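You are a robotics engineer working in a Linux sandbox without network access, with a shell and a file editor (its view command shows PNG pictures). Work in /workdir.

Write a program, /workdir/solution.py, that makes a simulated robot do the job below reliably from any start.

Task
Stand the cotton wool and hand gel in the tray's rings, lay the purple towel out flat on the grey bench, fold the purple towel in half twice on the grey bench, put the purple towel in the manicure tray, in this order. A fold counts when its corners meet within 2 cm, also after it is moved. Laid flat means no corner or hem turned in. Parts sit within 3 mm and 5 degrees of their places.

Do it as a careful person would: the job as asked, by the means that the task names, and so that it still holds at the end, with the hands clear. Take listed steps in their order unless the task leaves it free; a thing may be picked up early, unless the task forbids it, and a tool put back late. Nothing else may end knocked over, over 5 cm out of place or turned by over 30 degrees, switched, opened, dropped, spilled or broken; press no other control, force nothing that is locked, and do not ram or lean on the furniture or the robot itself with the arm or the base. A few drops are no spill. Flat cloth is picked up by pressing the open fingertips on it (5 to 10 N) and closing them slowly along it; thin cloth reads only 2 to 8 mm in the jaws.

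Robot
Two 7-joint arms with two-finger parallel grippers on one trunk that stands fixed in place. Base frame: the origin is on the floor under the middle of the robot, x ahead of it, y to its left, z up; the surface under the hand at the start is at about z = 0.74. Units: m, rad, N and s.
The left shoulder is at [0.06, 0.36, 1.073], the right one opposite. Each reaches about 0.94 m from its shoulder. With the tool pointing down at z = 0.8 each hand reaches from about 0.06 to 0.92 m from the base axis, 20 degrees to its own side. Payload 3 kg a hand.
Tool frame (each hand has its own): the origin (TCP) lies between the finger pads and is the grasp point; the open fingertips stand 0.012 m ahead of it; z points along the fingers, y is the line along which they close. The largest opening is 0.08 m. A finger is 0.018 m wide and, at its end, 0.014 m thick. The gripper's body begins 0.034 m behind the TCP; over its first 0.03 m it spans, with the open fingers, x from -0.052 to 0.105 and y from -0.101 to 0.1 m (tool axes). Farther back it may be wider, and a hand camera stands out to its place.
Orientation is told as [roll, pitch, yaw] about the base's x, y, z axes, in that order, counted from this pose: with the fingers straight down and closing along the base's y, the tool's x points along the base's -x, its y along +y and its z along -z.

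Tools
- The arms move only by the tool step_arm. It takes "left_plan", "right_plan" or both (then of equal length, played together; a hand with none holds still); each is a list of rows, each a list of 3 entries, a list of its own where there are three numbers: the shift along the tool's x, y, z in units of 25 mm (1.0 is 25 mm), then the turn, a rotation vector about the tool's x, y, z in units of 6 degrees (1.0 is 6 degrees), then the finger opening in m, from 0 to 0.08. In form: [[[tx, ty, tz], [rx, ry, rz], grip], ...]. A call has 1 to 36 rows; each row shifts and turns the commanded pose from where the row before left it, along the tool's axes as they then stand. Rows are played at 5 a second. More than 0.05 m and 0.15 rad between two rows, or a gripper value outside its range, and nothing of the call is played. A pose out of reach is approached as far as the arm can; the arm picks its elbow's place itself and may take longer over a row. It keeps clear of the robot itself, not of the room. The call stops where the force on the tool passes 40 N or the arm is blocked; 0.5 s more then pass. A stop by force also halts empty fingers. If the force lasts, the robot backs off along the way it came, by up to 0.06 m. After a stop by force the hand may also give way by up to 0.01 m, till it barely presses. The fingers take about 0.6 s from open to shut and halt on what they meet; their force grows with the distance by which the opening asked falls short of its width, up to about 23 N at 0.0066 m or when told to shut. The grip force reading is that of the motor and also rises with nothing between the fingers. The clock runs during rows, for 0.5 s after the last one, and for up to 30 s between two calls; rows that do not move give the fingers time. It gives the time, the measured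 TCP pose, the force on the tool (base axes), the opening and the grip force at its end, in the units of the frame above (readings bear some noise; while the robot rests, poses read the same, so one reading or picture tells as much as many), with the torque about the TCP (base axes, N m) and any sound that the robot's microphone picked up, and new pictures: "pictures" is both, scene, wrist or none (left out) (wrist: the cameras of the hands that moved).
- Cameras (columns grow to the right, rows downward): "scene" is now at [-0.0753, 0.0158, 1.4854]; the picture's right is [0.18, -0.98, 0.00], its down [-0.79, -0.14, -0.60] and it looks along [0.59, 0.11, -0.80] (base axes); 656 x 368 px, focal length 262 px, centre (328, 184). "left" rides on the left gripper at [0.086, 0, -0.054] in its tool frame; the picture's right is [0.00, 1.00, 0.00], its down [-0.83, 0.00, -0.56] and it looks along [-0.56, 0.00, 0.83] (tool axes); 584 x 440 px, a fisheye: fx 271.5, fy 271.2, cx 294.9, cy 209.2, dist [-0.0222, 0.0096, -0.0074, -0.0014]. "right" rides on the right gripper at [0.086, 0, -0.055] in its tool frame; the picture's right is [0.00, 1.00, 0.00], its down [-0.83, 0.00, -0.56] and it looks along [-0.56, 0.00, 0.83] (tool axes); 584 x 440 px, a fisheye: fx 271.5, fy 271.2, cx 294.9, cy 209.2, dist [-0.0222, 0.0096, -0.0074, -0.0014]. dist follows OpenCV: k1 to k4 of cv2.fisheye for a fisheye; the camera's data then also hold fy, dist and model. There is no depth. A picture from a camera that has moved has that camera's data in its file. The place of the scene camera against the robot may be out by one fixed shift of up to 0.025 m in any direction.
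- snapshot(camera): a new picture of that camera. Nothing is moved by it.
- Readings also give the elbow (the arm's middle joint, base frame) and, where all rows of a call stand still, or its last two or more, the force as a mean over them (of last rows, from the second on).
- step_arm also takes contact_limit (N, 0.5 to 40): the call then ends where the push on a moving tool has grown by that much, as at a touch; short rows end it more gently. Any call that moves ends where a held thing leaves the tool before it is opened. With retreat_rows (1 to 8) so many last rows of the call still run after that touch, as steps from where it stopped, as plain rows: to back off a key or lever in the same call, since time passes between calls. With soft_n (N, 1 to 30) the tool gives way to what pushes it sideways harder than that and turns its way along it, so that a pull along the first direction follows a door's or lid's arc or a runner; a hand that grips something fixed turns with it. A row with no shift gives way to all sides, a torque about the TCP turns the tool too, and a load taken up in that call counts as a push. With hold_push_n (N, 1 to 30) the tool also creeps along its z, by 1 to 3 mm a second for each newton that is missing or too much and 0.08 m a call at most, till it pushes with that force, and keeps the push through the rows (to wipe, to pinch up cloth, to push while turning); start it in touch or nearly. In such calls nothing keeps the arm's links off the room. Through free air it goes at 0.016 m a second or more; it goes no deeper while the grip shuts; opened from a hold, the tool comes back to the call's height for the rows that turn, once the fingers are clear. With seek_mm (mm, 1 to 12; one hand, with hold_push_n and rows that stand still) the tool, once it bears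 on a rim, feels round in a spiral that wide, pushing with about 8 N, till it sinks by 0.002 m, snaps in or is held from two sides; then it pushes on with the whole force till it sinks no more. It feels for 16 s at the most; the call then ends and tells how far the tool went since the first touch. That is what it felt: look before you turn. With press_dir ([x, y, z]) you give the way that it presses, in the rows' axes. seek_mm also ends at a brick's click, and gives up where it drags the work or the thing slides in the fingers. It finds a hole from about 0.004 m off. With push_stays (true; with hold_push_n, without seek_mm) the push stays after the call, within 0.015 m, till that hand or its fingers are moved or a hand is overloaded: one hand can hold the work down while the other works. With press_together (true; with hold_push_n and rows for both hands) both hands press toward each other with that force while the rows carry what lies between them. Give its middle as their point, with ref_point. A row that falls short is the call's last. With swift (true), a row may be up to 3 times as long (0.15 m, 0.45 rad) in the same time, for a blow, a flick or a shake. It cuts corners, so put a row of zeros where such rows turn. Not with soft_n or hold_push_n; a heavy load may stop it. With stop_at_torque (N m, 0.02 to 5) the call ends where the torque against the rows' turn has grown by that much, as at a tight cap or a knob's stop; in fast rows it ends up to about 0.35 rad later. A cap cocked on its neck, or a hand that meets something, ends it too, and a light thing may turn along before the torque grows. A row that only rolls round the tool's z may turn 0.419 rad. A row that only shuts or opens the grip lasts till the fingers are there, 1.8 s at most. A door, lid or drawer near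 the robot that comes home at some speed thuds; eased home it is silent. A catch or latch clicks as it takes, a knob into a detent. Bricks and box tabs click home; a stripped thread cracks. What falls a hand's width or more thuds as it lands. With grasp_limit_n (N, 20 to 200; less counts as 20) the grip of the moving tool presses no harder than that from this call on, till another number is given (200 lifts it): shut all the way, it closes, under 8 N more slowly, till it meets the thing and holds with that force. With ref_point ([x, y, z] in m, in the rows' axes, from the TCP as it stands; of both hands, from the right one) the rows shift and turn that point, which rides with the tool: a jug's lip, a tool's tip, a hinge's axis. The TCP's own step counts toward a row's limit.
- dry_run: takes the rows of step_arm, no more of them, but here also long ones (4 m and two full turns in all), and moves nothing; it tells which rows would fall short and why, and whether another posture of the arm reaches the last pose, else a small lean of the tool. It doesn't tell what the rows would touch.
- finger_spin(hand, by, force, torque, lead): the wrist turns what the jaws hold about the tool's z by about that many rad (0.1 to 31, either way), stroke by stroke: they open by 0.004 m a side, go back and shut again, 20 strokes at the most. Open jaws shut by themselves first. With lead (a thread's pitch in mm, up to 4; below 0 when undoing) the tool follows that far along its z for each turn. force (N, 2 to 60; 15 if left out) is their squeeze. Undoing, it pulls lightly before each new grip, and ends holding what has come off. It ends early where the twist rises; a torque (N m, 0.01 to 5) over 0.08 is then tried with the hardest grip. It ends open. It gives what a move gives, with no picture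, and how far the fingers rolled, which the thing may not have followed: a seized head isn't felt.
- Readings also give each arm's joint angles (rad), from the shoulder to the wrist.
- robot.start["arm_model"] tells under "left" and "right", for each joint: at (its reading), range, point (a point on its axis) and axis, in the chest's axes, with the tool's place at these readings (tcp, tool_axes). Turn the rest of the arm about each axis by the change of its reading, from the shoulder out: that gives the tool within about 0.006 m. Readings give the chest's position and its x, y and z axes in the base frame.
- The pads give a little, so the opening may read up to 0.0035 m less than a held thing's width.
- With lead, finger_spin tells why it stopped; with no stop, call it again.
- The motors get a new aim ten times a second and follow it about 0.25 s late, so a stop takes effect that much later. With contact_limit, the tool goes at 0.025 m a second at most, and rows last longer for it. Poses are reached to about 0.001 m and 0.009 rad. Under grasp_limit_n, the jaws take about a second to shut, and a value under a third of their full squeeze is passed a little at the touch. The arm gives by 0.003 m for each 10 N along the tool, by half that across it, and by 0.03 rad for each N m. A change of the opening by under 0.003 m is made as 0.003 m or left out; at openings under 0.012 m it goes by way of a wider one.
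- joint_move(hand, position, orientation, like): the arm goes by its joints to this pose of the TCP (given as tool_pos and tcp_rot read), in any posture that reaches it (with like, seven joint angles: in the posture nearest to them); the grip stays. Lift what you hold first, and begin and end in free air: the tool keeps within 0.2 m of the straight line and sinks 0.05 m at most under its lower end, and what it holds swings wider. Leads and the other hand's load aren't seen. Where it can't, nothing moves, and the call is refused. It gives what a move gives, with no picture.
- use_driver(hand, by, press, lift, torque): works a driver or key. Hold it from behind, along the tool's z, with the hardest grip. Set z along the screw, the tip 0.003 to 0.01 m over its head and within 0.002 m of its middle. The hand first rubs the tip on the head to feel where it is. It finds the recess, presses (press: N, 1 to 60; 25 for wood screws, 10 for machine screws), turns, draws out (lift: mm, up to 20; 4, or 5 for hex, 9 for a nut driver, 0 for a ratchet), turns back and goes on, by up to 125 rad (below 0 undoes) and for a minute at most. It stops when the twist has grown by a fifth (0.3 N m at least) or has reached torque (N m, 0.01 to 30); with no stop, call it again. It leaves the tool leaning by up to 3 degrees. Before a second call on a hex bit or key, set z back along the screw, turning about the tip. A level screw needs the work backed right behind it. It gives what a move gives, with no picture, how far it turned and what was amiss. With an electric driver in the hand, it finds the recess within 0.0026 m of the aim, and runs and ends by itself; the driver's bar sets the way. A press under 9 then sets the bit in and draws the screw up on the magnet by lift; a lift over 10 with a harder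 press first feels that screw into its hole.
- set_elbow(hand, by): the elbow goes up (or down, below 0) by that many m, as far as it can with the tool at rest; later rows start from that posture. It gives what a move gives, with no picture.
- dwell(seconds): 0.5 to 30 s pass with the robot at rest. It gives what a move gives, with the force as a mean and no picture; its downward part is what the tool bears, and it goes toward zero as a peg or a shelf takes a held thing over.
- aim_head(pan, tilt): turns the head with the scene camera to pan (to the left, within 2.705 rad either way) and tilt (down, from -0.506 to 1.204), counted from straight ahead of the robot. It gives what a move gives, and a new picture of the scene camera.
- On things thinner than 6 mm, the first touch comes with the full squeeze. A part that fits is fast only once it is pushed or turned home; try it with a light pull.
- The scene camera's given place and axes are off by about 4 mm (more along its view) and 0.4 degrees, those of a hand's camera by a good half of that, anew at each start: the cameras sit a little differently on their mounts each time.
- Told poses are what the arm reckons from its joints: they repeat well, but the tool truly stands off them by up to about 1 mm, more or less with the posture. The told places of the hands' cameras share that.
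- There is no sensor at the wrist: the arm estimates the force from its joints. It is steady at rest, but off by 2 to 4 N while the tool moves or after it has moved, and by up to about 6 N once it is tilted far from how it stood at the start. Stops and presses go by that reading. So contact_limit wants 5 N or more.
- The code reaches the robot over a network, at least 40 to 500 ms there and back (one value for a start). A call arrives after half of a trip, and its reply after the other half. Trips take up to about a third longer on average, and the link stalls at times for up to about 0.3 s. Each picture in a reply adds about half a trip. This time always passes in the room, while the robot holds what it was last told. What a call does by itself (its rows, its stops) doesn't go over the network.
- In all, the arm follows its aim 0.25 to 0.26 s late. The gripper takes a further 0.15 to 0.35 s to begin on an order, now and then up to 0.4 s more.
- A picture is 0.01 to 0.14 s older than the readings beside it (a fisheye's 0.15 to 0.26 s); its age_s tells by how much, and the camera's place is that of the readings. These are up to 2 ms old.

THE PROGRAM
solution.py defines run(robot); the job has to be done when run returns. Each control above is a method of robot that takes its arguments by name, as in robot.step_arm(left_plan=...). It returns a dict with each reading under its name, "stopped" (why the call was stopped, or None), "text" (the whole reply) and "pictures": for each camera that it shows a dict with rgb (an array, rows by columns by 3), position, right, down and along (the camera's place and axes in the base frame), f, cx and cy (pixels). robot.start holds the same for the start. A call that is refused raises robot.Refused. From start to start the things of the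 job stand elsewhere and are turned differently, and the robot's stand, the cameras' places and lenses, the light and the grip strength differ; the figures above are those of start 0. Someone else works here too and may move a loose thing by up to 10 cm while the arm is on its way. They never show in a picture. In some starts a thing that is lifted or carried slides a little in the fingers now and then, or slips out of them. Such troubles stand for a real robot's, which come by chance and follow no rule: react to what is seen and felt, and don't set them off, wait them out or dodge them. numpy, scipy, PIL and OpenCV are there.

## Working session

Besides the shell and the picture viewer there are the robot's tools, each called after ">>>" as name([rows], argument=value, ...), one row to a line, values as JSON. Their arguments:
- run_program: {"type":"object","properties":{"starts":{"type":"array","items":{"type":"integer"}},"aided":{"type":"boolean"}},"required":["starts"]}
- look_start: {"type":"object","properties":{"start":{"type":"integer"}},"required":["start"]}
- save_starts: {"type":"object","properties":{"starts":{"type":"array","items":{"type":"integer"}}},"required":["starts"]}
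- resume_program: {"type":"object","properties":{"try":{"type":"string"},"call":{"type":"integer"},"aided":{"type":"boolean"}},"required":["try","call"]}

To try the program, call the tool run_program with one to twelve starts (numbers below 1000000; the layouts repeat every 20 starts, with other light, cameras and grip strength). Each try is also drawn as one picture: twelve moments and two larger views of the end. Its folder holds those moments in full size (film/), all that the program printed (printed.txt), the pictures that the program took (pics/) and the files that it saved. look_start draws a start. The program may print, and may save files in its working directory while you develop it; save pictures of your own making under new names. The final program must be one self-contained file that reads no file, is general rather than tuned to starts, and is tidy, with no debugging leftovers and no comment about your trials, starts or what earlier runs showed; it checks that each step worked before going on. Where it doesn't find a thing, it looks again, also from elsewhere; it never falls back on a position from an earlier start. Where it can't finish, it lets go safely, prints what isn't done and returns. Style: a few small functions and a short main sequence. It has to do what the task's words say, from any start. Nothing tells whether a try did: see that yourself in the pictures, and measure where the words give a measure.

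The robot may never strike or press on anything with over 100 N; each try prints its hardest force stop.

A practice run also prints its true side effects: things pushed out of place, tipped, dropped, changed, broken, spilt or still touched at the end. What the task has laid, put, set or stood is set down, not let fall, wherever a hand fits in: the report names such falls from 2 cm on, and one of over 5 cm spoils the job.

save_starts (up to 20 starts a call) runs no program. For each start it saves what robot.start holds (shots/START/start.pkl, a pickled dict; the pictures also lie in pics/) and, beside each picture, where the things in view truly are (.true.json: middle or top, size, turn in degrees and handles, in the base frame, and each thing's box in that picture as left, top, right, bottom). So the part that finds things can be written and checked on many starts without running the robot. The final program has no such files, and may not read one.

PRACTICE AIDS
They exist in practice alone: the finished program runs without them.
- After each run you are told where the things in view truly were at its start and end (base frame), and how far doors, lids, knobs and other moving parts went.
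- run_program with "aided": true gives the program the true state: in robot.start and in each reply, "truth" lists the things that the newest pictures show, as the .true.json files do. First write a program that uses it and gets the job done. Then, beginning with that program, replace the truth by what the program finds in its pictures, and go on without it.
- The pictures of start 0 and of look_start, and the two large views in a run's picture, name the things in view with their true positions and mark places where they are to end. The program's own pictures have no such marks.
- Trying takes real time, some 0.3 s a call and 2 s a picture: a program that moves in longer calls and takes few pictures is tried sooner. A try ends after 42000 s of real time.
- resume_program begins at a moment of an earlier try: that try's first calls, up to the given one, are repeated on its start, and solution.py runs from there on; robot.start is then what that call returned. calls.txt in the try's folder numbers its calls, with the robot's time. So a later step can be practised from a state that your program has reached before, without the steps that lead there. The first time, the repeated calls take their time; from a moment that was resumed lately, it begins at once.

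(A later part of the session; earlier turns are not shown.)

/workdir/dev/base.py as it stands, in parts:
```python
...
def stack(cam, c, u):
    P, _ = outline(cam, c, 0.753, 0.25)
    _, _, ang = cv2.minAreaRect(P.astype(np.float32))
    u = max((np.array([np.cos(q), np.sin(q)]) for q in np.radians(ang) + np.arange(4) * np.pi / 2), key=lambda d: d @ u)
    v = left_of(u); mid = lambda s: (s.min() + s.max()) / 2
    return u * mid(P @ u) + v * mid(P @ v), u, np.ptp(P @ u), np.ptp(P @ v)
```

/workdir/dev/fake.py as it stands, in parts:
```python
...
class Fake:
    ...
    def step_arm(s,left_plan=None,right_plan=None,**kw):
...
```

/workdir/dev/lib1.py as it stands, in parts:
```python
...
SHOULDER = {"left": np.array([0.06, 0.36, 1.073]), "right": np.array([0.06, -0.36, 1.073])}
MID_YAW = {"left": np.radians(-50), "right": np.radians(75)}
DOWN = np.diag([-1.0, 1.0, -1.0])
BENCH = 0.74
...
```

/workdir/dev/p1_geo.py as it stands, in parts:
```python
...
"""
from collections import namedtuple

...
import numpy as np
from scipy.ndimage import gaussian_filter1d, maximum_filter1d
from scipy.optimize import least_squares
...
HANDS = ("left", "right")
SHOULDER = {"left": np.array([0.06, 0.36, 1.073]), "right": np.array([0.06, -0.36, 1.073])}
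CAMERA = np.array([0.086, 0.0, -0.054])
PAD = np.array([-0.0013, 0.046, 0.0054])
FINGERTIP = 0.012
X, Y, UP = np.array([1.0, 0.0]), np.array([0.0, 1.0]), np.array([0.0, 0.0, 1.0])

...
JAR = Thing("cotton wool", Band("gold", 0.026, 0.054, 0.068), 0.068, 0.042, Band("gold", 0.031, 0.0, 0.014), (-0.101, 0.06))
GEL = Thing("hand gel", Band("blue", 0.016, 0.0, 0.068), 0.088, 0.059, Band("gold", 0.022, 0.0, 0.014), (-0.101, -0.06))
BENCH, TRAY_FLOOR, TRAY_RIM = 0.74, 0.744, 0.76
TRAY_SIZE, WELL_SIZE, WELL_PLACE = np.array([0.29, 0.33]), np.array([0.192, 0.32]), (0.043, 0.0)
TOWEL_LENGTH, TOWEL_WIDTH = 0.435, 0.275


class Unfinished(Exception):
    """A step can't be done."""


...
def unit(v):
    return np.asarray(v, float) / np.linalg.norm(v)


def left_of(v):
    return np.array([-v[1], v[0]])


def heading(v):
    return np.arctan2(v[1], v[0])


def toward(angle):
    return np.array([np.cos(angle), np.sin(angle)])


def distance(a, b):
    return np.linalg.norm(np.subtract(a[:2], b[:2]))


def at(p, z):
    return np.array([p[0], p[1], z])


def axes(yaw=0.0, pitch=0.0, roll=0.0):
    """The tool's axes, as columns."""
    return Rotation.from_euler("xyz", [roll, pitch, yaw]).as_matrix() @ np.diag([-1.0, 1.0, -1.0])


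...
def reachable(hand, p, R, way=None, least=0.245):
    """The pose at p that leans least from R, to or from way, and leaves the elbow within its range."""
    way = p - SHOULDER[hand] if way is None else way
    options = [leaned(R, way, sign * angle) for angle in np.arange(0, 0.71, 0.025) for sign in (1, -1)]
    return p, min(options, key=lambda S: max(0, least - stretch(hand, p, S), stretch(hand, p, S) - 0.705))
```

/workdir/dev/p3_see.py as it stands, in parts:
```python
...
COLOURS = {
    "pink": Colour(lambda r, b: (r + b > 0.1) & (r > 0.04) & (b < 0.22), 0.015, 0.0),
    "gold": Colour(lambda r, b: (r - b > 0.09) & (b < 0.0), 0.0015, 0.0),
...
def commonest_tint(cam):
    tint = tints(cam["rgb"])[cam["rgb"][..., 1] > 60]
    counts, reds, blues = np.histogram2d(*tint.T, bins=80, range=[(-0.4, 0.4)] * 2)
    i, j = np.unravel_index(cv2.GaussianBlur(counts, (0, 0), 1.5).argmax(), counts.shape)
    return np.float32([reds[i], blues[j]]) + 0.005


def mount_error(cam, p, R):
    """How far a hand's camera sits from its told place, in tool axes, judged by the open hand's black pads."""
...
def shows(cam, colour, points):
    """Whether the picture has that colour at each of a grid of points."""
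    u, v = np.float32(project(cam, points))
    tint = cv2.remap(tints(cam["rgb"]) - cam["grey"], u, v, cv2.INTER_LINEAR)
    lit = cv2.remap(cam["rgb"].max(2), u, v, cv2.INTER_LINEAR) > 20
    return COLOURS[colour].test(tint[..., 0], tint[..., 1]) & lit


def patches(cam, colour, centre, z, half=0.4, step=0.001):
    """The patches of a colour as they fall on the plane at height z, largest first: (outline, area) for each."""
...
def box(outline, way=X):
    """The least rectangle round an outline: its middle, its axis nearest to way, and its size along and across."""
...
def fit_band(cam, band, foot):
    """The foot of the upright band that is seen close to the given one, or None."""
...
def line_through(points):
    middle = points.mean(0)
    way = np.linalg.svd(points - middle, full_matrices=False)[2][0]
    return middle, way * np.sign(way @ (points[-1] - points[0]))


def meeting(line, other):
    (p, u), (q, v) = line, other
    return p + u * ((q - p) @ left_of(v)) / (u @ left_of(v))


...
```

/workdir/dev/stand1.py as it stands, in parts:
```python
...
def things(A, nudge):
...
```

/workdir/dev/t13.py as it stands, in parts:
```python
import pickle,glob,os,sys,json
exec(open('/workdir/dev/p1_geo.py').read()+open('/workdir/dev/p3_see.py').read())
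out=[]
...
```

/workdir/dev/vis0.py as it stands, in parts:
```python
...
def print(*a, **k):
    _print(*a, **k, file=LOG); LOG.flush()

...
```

View /workdir/dev/v.png

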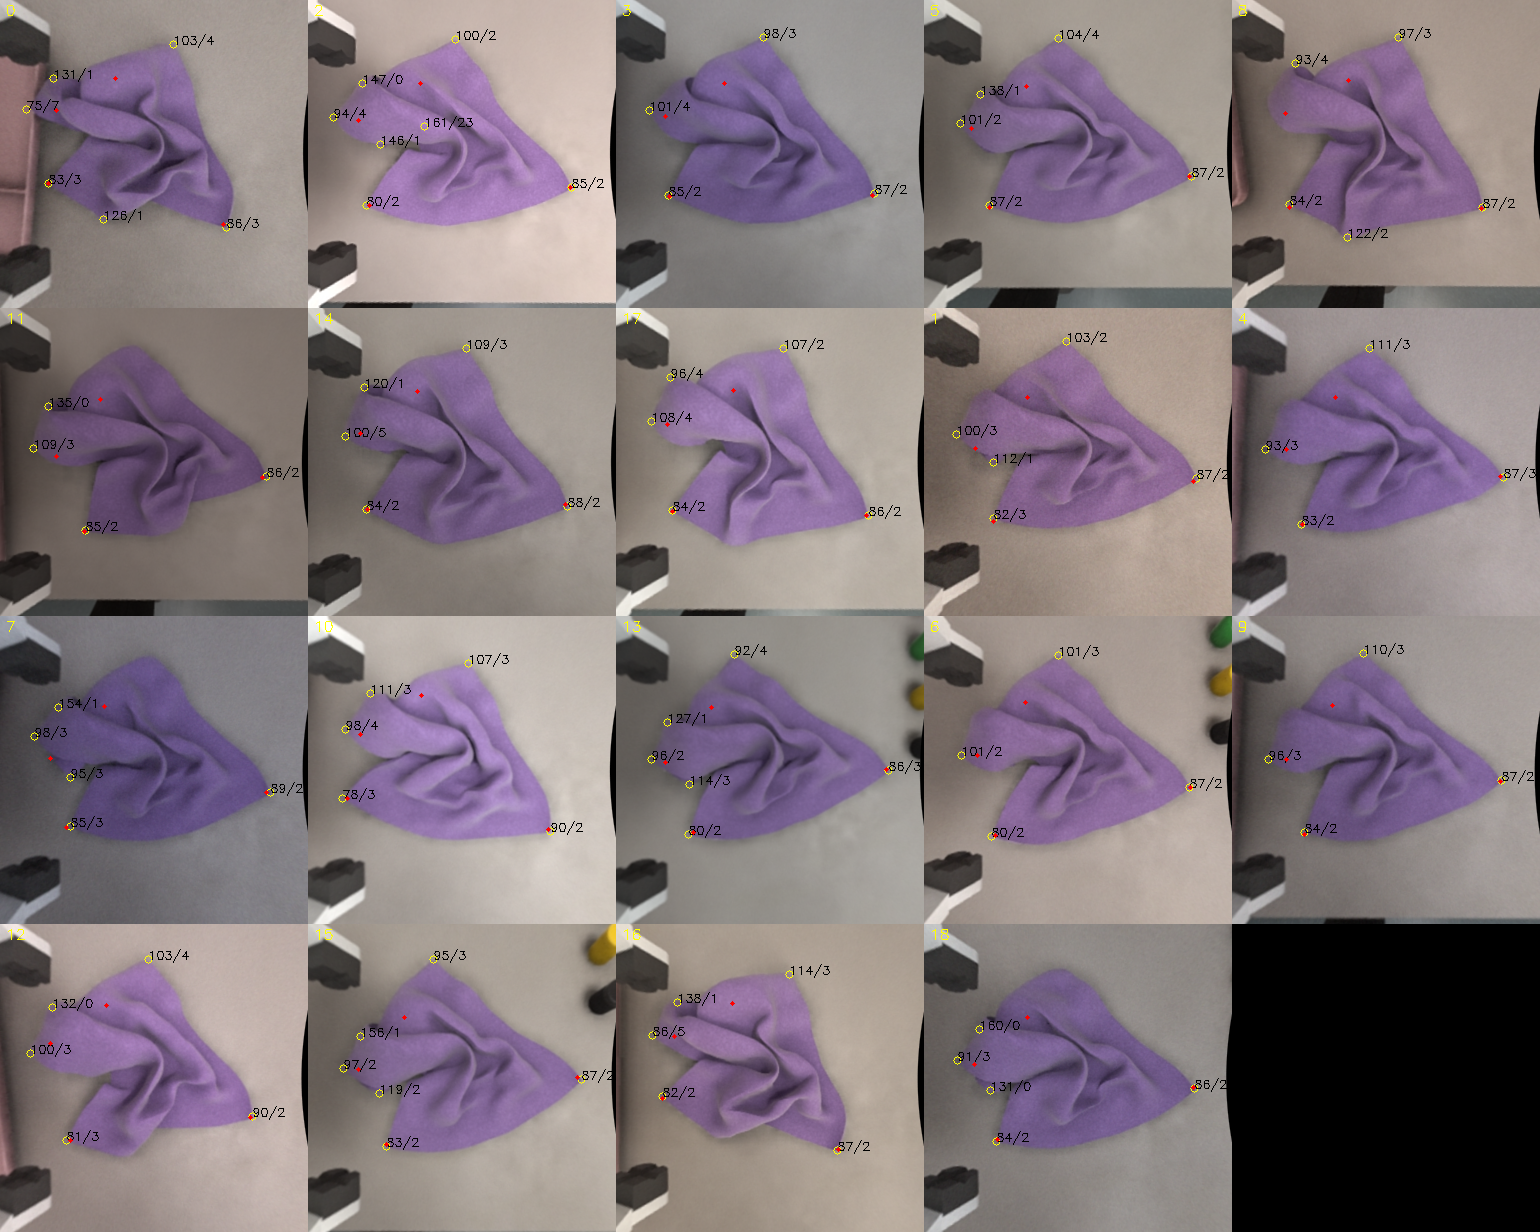

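```bash
cd /workdir && python3 - <<'E'
s=open('dev/p1_geo.py').read()
s=s.replace('''class Unfinished(Exception):
    """A step can't be done."""''','''class Setback(Exception):
    """Something didn't go as meant: let go, look again and try anew."""''')
s=s.replace('''CAMERA = np.array''','''MID_YAW = {"left": np.radians(-50), "right": np.radians(75)}
CAMERA = np.array''')
s=s.replace('''FINGERTIP = 0.012
''','''FINGERTIP, OPEN, SHUT = 0.012, 0.08, 0.0
''')
s=s.replace('''TOWEL_LENGTH, TOWEL_WIDTH = 0.435, 0.275
''','''TOWEL_LENGTH, TOWEL_WIDTH = 0.435, 0.275
CLEAR = 0.86  # with the tool this high, the fingers pass over all that stands on the bench
''')
open('dev/p1_geo.py','w').write(s)
s=open('dev/p3_see.py').read()
s=s.replace("(r > 0.04) & (b < 0.22), 0.015","(r > 0.04) & (b < 0.16), 0.015")
s+='''

def rectangle(outline):
    """Where the outline's four sides meet: near left, near right, far right, far left."""
    middle, along, size = box(outline)
    sides = []
    for k in range(4):
        out = toward(heading(along) + (k + 1) * np.pi / 2)
        reach, span = (outline - middle) @ out, (outline - middle) @ left_of(out)
        sides.append(line_through(outline[(reach > reach.max() - 0.03) & (np.abs(span) < span.max() - 0.025)]))
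    return np.array([meeting(sides[k], sides[(k + 1) % 4]) for k in range(4)])


class Tray(namedtuple("Tray", "middle way")):
    """The tray's middle, and the way from its rings to its well."""

    def place(self, offset):
        return self.middle + np.asarray(offset) @ [self.way, left_of(self.way)]

    def covers(self, p, margin):
        return np.all(np.abs([self.way, left_of(self.way)] @ (p - self.middle)) < TRAY_SIZE / 2 + margin)


def tray_in(cam):
    ring_side = np.stack(np.mgrid[-0.135:-0.065:0.002, -0.1:0.1:0.002], -1)
    for outline, _ in patches(cam, "pink", cam["position"], TRAY_RIM):
        middle, way, size = box(outline)
        if np.abs(np.sort(size) - TRAY_SIZE).max() < 0.015:
            way = way if size[0] < size[1] else left_of(way)
            return max((Tray(middle, way), Tray(middle, -way)),
                       key=lambda tray: shows(cam, "gold", np.insert(tray.place(ring_side), 2, TRAY_RIM, -1)).sum())
    return None
'''
open('dev/p3_see.py','w').write(s)
E
cat > dev/p2_arms.py <<'E'

# ---------------------------------------------------------------- the arms

def split_yaw(hand, R):
    """The yaw of R, within that hand's range, and the lean that is left."""
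    yaw = (heading(R[:, 1]) - MID_YAW[hand] + np.pi / 2) % (2 * np.pi) + MID_YAW[hand] - np.pi
    return yaw, Rotation.from_matrix(axes(yaw).T @ R).as_rotvec()


class Arms:
    """The robot with its latest readings. A pose is (place, axes, grip); what is None or left out stays as it was."""

    def __init__(self, robot):
        self.robot, self.now = robot, robot.start
        self.grip = dict.fromkeys(HANDS, OPEN)
        self.grey, self.mount = {}, {}

    def pos(self, hand):
        return np.array(self.now[hand + "_tool_pos"])

    def rot(self, hand):
        return axes(*self.now[hand + "_tcp_rot"][::-1])

    def opening(self, hand):
        return self.now[hand + "_opening"]

    def picture(self, hand):
        """The hand's latest picture. The first one, of mostly bare bench, serves to calibrate its camera."""
        cam = self.now["pictures"][hand]
        if hand not in self.grey:
            self.grey[hand], self.mount[hand] = commonest_tint(cam), mount_error(cam, self.pos(hand), self.rot(hand))
        return dict(cam, grey=self.grey[hand], position=cam["position"] + self.rot(hand) @ self.mount[hand])

    def rows(self, hand, poses):
        p, R, rows = self.pos(hand), self.rot(hand), []
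        for q, S, grip in poses:
            turn = Rotation.from_matrix(R.T @ S).as_rotvec()
            rows.append([(R.T @ (q - p) / 0.025).tolist(), (turn / np.radians(6)).tolist(), float(grip)])
            p, R = q, S
        return rows

    def play(self, paths, **options):
        """Plays a pose a row. Only a call with a contact limit may be stopped; gives whether it was."""
        for i in range(0, max(map(len, paths.values())), 36):
            part = {hand: path[i:i + 36] for hand, path in paths.items()}
            self.now = self.robot.step_arm(**{h + "_plan": self.rows(h, part[h]) for h in part}, **options)
            self.grip.update({hand: path[-1][2] for hand, path in part.items()})
            if self.now["stopped"] and "contact_limit" in options:
                return True
            if self.now["stopped"] or any(np.linalg.norm(self.pos(h) - part[h][-1][0]) > 0.025 for h in part):
                raise Setback(self.now["stopped"] or "a pose is out of reach")
        return False

    def move(self, goals, speed=0.23, ease=1, rest=0, **options):
        """Takes the hands through their lists of poses, in step, then rests for some rows."""
        marks, grips = {}, {}
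        for hand, poses in goals.items():
            way = [(self.pos(hand), self.rot(hand), self.grip[hand])]
            for pose in poses:
                way.append([old if new is None else new for old, new in zip(way[-1], (*pose, None, None))])
            marks[hand] = np.array([np.hstack([p, *split_yaw(hand, R)]) for p, R, _ in way])
            grips[hand] = [grip for _, _, grip in way]
        steps = np.diff(list(marks.values()), axis=1)
        shift, turn = np.linalg.norm(steps[..., :3], axis=2), np.abs(steps[..., 3]) + np.linalg.norm(steps[..., 4:], axis=2)
        ends = np.r_[0, np.cumsum(np.maximum(shift * 5 / speed, turn / 0.135).max(0) + 1e-3)]
        count = int(np.ceil(ends[-1]))
        times = np.cumsum(np.convolve(np.ones(count), np.ones(ease) / ease)) / count * ends[-1]
        times = np.r_[times, [ends[-1]] * rest] - 1e-9
        paths = {hand: [(row[:3], axes(row[3]) @ Rotation.from_rotvec(row[4:]).as_matrix(), grips[hand][leg])
                        for row, leg in zip(interp1d(ends, marks[hand], axis=0)(times), np.searchsorted(ends, times))]
                 for hand in goals}
        return self.play(paths, **options)

    def travel(self, goals, **options):
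        """Takes the hands up, over and down to one pose each."""
        ways = {}
        for hand, (p, R, *grip) in goals.items():
            up, over = (at(q, max(q[2], CLEAR)) for q in (self.pos(hand), p))
            ways[hand] = [reachable(hand, up, self.rot(hand)), (*reachable(hand, over, R), *grip), (p, R)]
        self.move(ways, **options)

    def look(self, hand, eye, yaw=0.0, pitch=0.4, **others):
        """A picture from the hand's camera at eye, while the other hand may go to a pose of its own."""
        R = axes(yaw, pitch)
        self.travel({hand: (*reachable(hand, eye - R @ CAMERA, R), OPEN), **others}, rest=2, pictures="wrist")
        return self.picture(hand)

E
sed -i 's/^from scipy.ndimage import/from scipy.interpolate import interp1d\nfrom scipy.ndimage import/' dev/p1_geo.py
cat > dev/p4_stand.py <<'E'


# ---------------------------------------------------------------- finding things

PARKED = {"left": (np.array([0.47, 0.27, 0.95]), axes(-1.0)), "right": (np.array([0.48, -0.48, 1.0]), axes(1.2))}
VANTAGES = np.array([(0.0, 0.0), (-0.12, 0.08), (0.15, 0.08), (0.0, -0.2)])


def rough_place(arms, hand, colour, area):
    """Where the head's camera showed a patch of about that area, or else the place under the hand."""
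    cam = arms.robot.start["pictures"]["scene"]
    seen = patches(dict(cam, grey=commonest_tint(cam)), colour, 0.55 * X, TRAY_RIM, 0.7, 0.003)
    seen = [patch for patch in seen if 0.4 < patch[1] / area < 1.5 and np.ptp(patch[0], axis=0).max() < 0.5]
    return box(seen[0][0])[0] if seen else arms.pos(hand)[:2]


def thing_in(cam, thing, near):
    """The rough place of the solid patch of the thing's colour that is closest to near."""
    band = thing.band
    places = [outline.mean(0) for outline, area in patches(cam, band.colour, near, BENCH + (band.low + band.high) / 2)
              if 3e-4 < area < 4e-3 and area > 0.7 * cv2.contourArea(cv2.convexHull(np.float32(outline)))
              and np.ptp(outline, axis=0).max() < 0.1]
    return min(places, key=lambda place: distance(place, near), default=None)


def survey(arms, near, things=()):
    """Finds the tray, and the rough places of the things, from one vantage after another."""
    tray, places = None, dict.fromkeys(things)
    for offset in VANTAGES:
        cam = arms.look("left", at(near + offset + [0.02, 0.08], BENCH + 0.4), right=PARKED["right"])
        tray = tray or tray_in(cam)
        near = tray.middle if tray else near
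        places = {thing: thing_in(cam, thing, near) if place is None else place for thing, place in places.items()}
        if tray and all(place is not None for place in places.values()):
            return tray, places
    raise Setback("the tray, the cotton wool or the hand gel is not to be seen")


def measure(arms, band, foot):
    """The exact foot of a ring or an upright thing, from straight above; None if there is none such."""
    return fit_band(arms.look("left", foot + (band.high + 0.17) * UP, pitch=0.2), band, foot)


# ---------------------------------------------------------------- standing things in their rings

def holding_axes(places, other):
    """Axes at which the hand's body keeps off the other thing at all these places, with as little turn as may be."""
    def merit(yaw):
        x, y = axes(yaw)[:2, :2].T @ (other - np.array(places)).T
        return min(np.max([-0.052 - x, x - 0.105, np.abs(y) - 0.1], axis=0).min(), 0.025) - 0.002 * abs(yaw)

    return axes(max(np.radians(np.arange(-200, 50, 10)), key=merit))


def route(start, end, other):
    """Short stages from start to end that pass the other thing at a distance."""
    marks, side = [start, end], left_of(unit(end - start))
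    if abs((other - start) @ side) < 0.08 and (other - start) @ (other - end) < 0:
        roomy = [p for p in (other + 0.09 * side, other - 0.09 * side) if distance(p, SHOULDER["left"]) > 0.33]
        marks.insert(1, min(roomy or [other + 0.09 * X], key=lambda p: distance(p, start) + distance(p, end)))
    return [start] + [p for a, b in zip(marks, marks[1:])
                      for p in np.linspace(a, b, int(distance(a, b) / 0.04) + 2)[1:]]


def colour_edge(arms, thing):
    """How far down the held thing's front the colour first changes: it tells a slide in the fingers."""
    drop, angle = np.mgrid[0.004:0.045:0.0005, -0.7:0.7:0.1]
    front = [thing.band.radius * np.cos(angle), thing.band.radius * np.sin(angle), thing.hold - thing.height + drop]
    points = arms.pos("left") + np.stack(front, -1) @ arms.rot("left").T
    coloured = shows(arms.picture("left"), thing.band.colour, points).mean(1) > 0.5
    return drop[np.argmax(coloured != coloured[0]), 0]


def take(arms, thing, foot, R):
    arms.travel({"left": (foot + (thing.height + 0.045) * UP, R, OPEN)}, rest=2, pictures="wrist")
    seen = fit_band(arms.picture("left"), thing.band, foot)
    if seen is None or distance(seen, foot) > 0.006:
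        raise Setback(f"the {thing.name} has been moved")
    arms.move({"left": [(foot + thing.hold * UP, R)]}, speed=0.08, contact_limit=10)
    if arms.pos("left")[2] > foot[2] + thing.hold + 0.008:
        raise Setback(f"the fingers don't get round the {thing.name}")
    arms.move({"left": [(None, None, SHUT)]}, rest=4, pictures="wrist")
    if abs(arms.opening("left") - 2 * thing.band.radius) > 0.005:
        raise Setback(f"the {thing.name} is not in the fingers")


def carry(arms, thing, stages, tray):
    """Carries the thing just over the rim, watching it at each stage. Gives the tool's height over its foot."""
    R, width, edge, hold = arms.rot("left"), arms.opening("left"), colour_edge(arms, thing), thing.hold
    for i, stage in enumerate(stages):
        arms.move({"left": [(at(stage, TRAY_RIM + 0.007 + hold), R)]}, speed=0.12, rest=1, pictures="wrist")
        slid = colour_edge(arms, thing) - edge
        hold = thing.hold + slid
        if abs(arms.opening("left") - width) > 0.003 or not -0.003 < slid < 0.012:
            back = list(takewhile(lambda p: tray.covers(p, 0.035), stages[i:0:-1]))
            if back and arms.opening("left") > 0.01:
                back.append(stages[i - len(back)])
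                arms.move({"left": [(at(p, arms.pos("left")[2] + 0.024), R) for p in back]}, speed=0.12, ease=2)
            raise Setback(f"the {thing.name} slipped")
    return hold


def seat(arms, ring, hold):
    """Lowers the held thing into the ring under it, feeling for the hole if it meets the ring's edge."""
    arms.move({"left": [(at(ring, TRAY_FLOOR + hold - 0.001),)]}, speed=0.025, contact_limit=7)
    if arms.pos("left")[2] - hold > TRAY_FLOOR + 0.005:
        arms.now = arms.robot.step_arm(left_plan=[[[0, 0, 0], [0, 0, 0], SHUT]] * 3, hold_push_n=8, seek_mm=4)
    if arms.pos("left")[2] - hold > TRAY_FLOOR + 0.005:
        raise Setback("the ring's hole was not found")
    arms.move({"left": [(None, None, min(OPEN, arms.opening("left") + 0.025))]}, rest=3)


def stand(arms, thing, other, tray):
    """Stands the thing in its ring. Gives the tray as it stands once the thing has been seen in there."""
    why = f"the {thing.name} is not in its ring"
    for _ in range(8):
        try:
            tray, places = survey(arms, tray.middle, (thing, other))
            ring = at(tray.place(thing.ring_place), TRAY_FLOOR)
            if distance(places[thing], ring) > 0.04:
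                ring = measure(arms, thing.ring, ring)
            foot = measure(arms, thing.band, at(places[thing], BENCH))
            if foot is None or ring is None:
                raise Setback(f"the {thing.name} is not to be found upright, or its ring not at all")
            if distance(foot, ring) < 0.011 and foot[2] < TRAY_FLOOR + 0.007:
                return tray
            floor = TRAY_FLOOR if tray.covers(foot[:2], 0) else BENCH
            foot = at(foot, floor if foot[2] < floor + 0.007 else foot[2])
            take(arms, thing, foot, holding_axes([foot[:2], ring[:2]], places[other]))
            seat(arms, ring, carry(arms, thing, route(foot[:2], ring[:2], places[other]), tray))
        except Setback as setback:
            why = setback
            let_go(arms)
    raise Setback(why)


def let_go(arms):
    """Sets down whatever is held, opens the fingers and lifts the hands clear."""
    for hand in HANDS:
        if arms.grip[hand] == SHUT and arms.opening(hand) > 0.0012:
            low = reachable(hand, at(arms.pos(hand), BENCH + 0.03), arms.rot(hand))
            arms.move({hand: [low]}, contact_limit=7)
        if arms.pos(hand)[2] < CLEAR or arms.grip[hand] == SHUT:
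            arms.move({hand: [(None, None, OPEN)]}, rest=3)
            up = at(arms.pos(hand), max(arms.pos(hand)[2], CLEAR + 0.02))
            arms.move({hand: [reachable(hand, up, arms.rot(hand))]}, speed=0.1)
E
sed -i 's/^from collections import namedtuple/from collections import namedtuple\nfrom itertools import takewhile/' dev/p1_geo.py
cat > dev/t15.py <<'E'
import pickle,glob,os,sys,json,time
exec(''.join(open('/workdir/dev/'+n).read() for n in('p1_geo.py','p2_arms.py','p3_see.py','p4_stand.py')))
f=lambda v:' '.join('%4.0f'%x for x in np.array(v)*1000)
class R: pass
for n in range(20):
    r=R(); r.start=pickle.load(open(f'/workdir/shots/{n}/start.pkl','rb')); A=Arms(r)
    T={t['name']:t for t in json.load(open(glob.glob(f'/workdir/shots/{n}/pics/*scene.true.json')[0]))['things'] if 'centre' in t}
    tr=T['manicure tray']; u=toward(np.radians(tr['yaw'])); left=tr['centre'][1]-abs(u[1])*.145-abs(u[0])*.165
    print(n,f(rough_place(A,'left','pink',0.095)-tr['centre'][:2]),'|',f(rough_place(A,'right','purple',0.045)-T['purple towel']['centre'][:2]),'| gap %.3f %.3f'%(left,left-T['yellow powder jar']['centre'][1]-.015),end='   ' if n%2==0 else '\n')
for d in sorted(glob.glob('/workdir/runs/022*')):
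    S=pickle.load(open(d+'/things.pkl','rb')); tag,P,T,L=S[0]; T={t['name']:t for t in T if 'centre' in t}
    r=R(); r.start=dict(L,pictures=P); A=Arms(r); t0=time.time(); cam=A.picture('left'); tray=tray_in(cam); tr=T['manicure tray']
    print(d[-3:],f(tray.middle-tr['centre'][:2]),'%.1f'%((np.degrees(heading(tray.way))-tr['yaw']+180)%360-180),[f(thing_in(cam,th,tray.middle)-T[n]['centre'][:2]) for th,n in((JAR,'cotton wool jar'),(GEL,'hand gel bottle'))],'%.2fs'%(time.time()-t0),end=' ')
    for i,th,n in((1,JAR,'cotton wool jar'),(2,JAR,'cotton wool jar'),(5,JAR,None),(11,GEL,None),(12,GEL,'hand gel bottle'),(13,GEL,'hand gel bottle')):
        tag,P,T,L=S[i]; A.now=dict(L,pictures=P); T={t['name']:t for t in T if 'centre' in t}; tr=T['manicure tray']
        foot=at(T[n]['centre'],BENCH) if n else at(Tray(np.array(tr['centre'][:2]),toward(np.radians(tr['yaw']))).place(th.ring_place),TRAY_FLOOR)
        q=fit_band(A.picture('left'),th.band if n else th.ring,foot+[.005,-.005,0]); print(tag[:3],None if q is None else ' '.join('%.1f'%x for x in (q-foot)*1000),end='|')
    out=[]
    for i in (14,15):
        tag,P,T,L=S[i]; A.now=dict(L,pictures=P); out.append(colour_edge(A,GEL))
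    print(f(out))
E
python3 dev/t15.py
```

```text
0  -30  -13 |  -44   -7 | gap 0.069 0.444   1  -24    2 |  -39   -4 | gap 0.127 0.502
2  -20    3 |  -30   -7 | gap -0.030 0.445   3   -6   -2 |  -45    2 | gap 0.147 0.472
4   -9    7 |  -13   -9 | gap 0.098 0.473   5   -6   -8 |  -43  -10 | gap 0.074 0.449
6  -15    3 |  -37    0 | gap 0.014 0.489   7  -19   -3 |  -34   -5 | gap 0.081 0.456
8  -23   -1 |  -36   -9 | gap 0.073 0.448   9   -5   -8 |  -47   -6 | gap 0.090 0.465
10  -16   -1 |  -27   -6 | gap 0.088 0.463   11   -8  -13 |  -18  -16 | gap 0.092 0.467
12  -15   10 |  -26    3 | gap 0.099 0.474   13   -3   -1 |  -33  -10 | gap -0.003 0.472
14  -22   -0 |  -55   10 | gap 0.211 0.486   15   -8   -0 |  -40   -2 | gap 0.118 0.493
16   -2    7 |  -12    6 | gap 0.123 0.498   17  -15    2 |  -26   -5 | gap 0.055 0.480
18  -11    1 |  -47    5 | gap 0.108 0.483   19  -22   -3 |  -38  -10 | gap 0.078 0.453
160   -2   -4 0.2 ['  -2   -1', '  -1   -2'] 0.19s jar -0.5 -0.6 2.2|hov 0.5 -0.2 -1.9|big -0.8 -1.1 -3.0|sma -0.4 -1.2 -4.1|gel -0.6 -1.1 -2.7|hov 2.1 -0.3 -8.5|  15   15
161   -3   -1 0.5 ['  -3   -3', '  -4   -4'] 0.17s jar -1.3 -0.5 1.1|hov -0.6 0.4 -2.4|big -1.8 -1.1 -2.8|sma -1.9 -2.1 -4.3|gel -1.9 -2.1 -2.7|hov -0.6 -0.8 -6.8|  16   15
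162   -1   -1 -0.3 ['  -0    1', '  -1   -2'] 0.18s jar -0.5 0.9 2.4|hov -1.9 0.0 1.5|big 1.2 1.0 -3.0|sma 0.9 0.8 -3.5|gel -0.8 -0.0 -1.3|hov 1.8 -0.5 -6.7|  16    4
163    0    1 0.4 ['  -0   -0', '   1   -1'] 0.17s jar 0.5 -0.3 0.3|hov 0.9 0.1 -1.7|big 0.3 -0.8 -3.3|sma 0.0 -1.7 -4.7|gel 0.2 -0.7 -0.8|hov 3.8 1.5 -9.8|  19   19
164   -2    1 0.1 ['  -2    1', '  -2   -0'] 0.16s jar -1.1 -0.1 1.0|hov 0.5 0.2 -2.2|big -0.9 -0.9 -3.6|sma -0.9 -1.3 -5.5|gel -1.0 -0.8 -2.0|hov 1.0 0.3 -6.1|  16   16
165   -1    1 0.2 ['   0    0', '   0   -1'] 0.16s jar 0.1 -0.3 2.0|hov 0.0 -0.5 -2.2|big -1.9 0.5 -4.4|sma -2.7 -0.2 -4.9|gel -0.9 -1.2 -4.2|hov 1.7 -0.7 -8.8|  16   16
166   -2    3 0.1 ['  -1    2', '  -2   -0'] 0.17s jar -0.6 0.8 1.4|hov 0.6 0.7 -1.8|big -1.0 -0.5 -3.0|sma -0.8 -1.6 -4.2|gel -0.9 -0.1 -2.6|hov 1.8 0.5 -6.1|  17    4
168   -2    0 0.3 ['  -3    0', '  -2   -2'] 0.16s jar -0.6 -0.0 2.7|hov -0.1 0.2 -1.7|big 0.0 -1.6 -3.0|sma 0.1 -2.3 -4.6|gel -0.4 -1.4 -2.4|hov 1.3 0.7 -6.0|  16   16
169   -2    1 -0.3 ['  -0    1', '  -1    1'] 0.19s jar 0.4 1.9 1.6|hov None|big -0.2 0.2 -2.0|sma -0.0 0.1 -3.3|gel -1.3 0.6 0.5|hov 2.2 0.4 -8.1|  15   15
177   -3    1 0.0 ['  -2    0', '  -2   -0'] 0.18s jar -0.8 0.6 1.0|hov 0.7 -0.2 -3.2|big -1.4 2.1 -5.0|sma -1.2 1.2 -4.2|gel -1.4 -0.5 -2.2|hov 1.0 -0.1 -8.3|  15   15
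```

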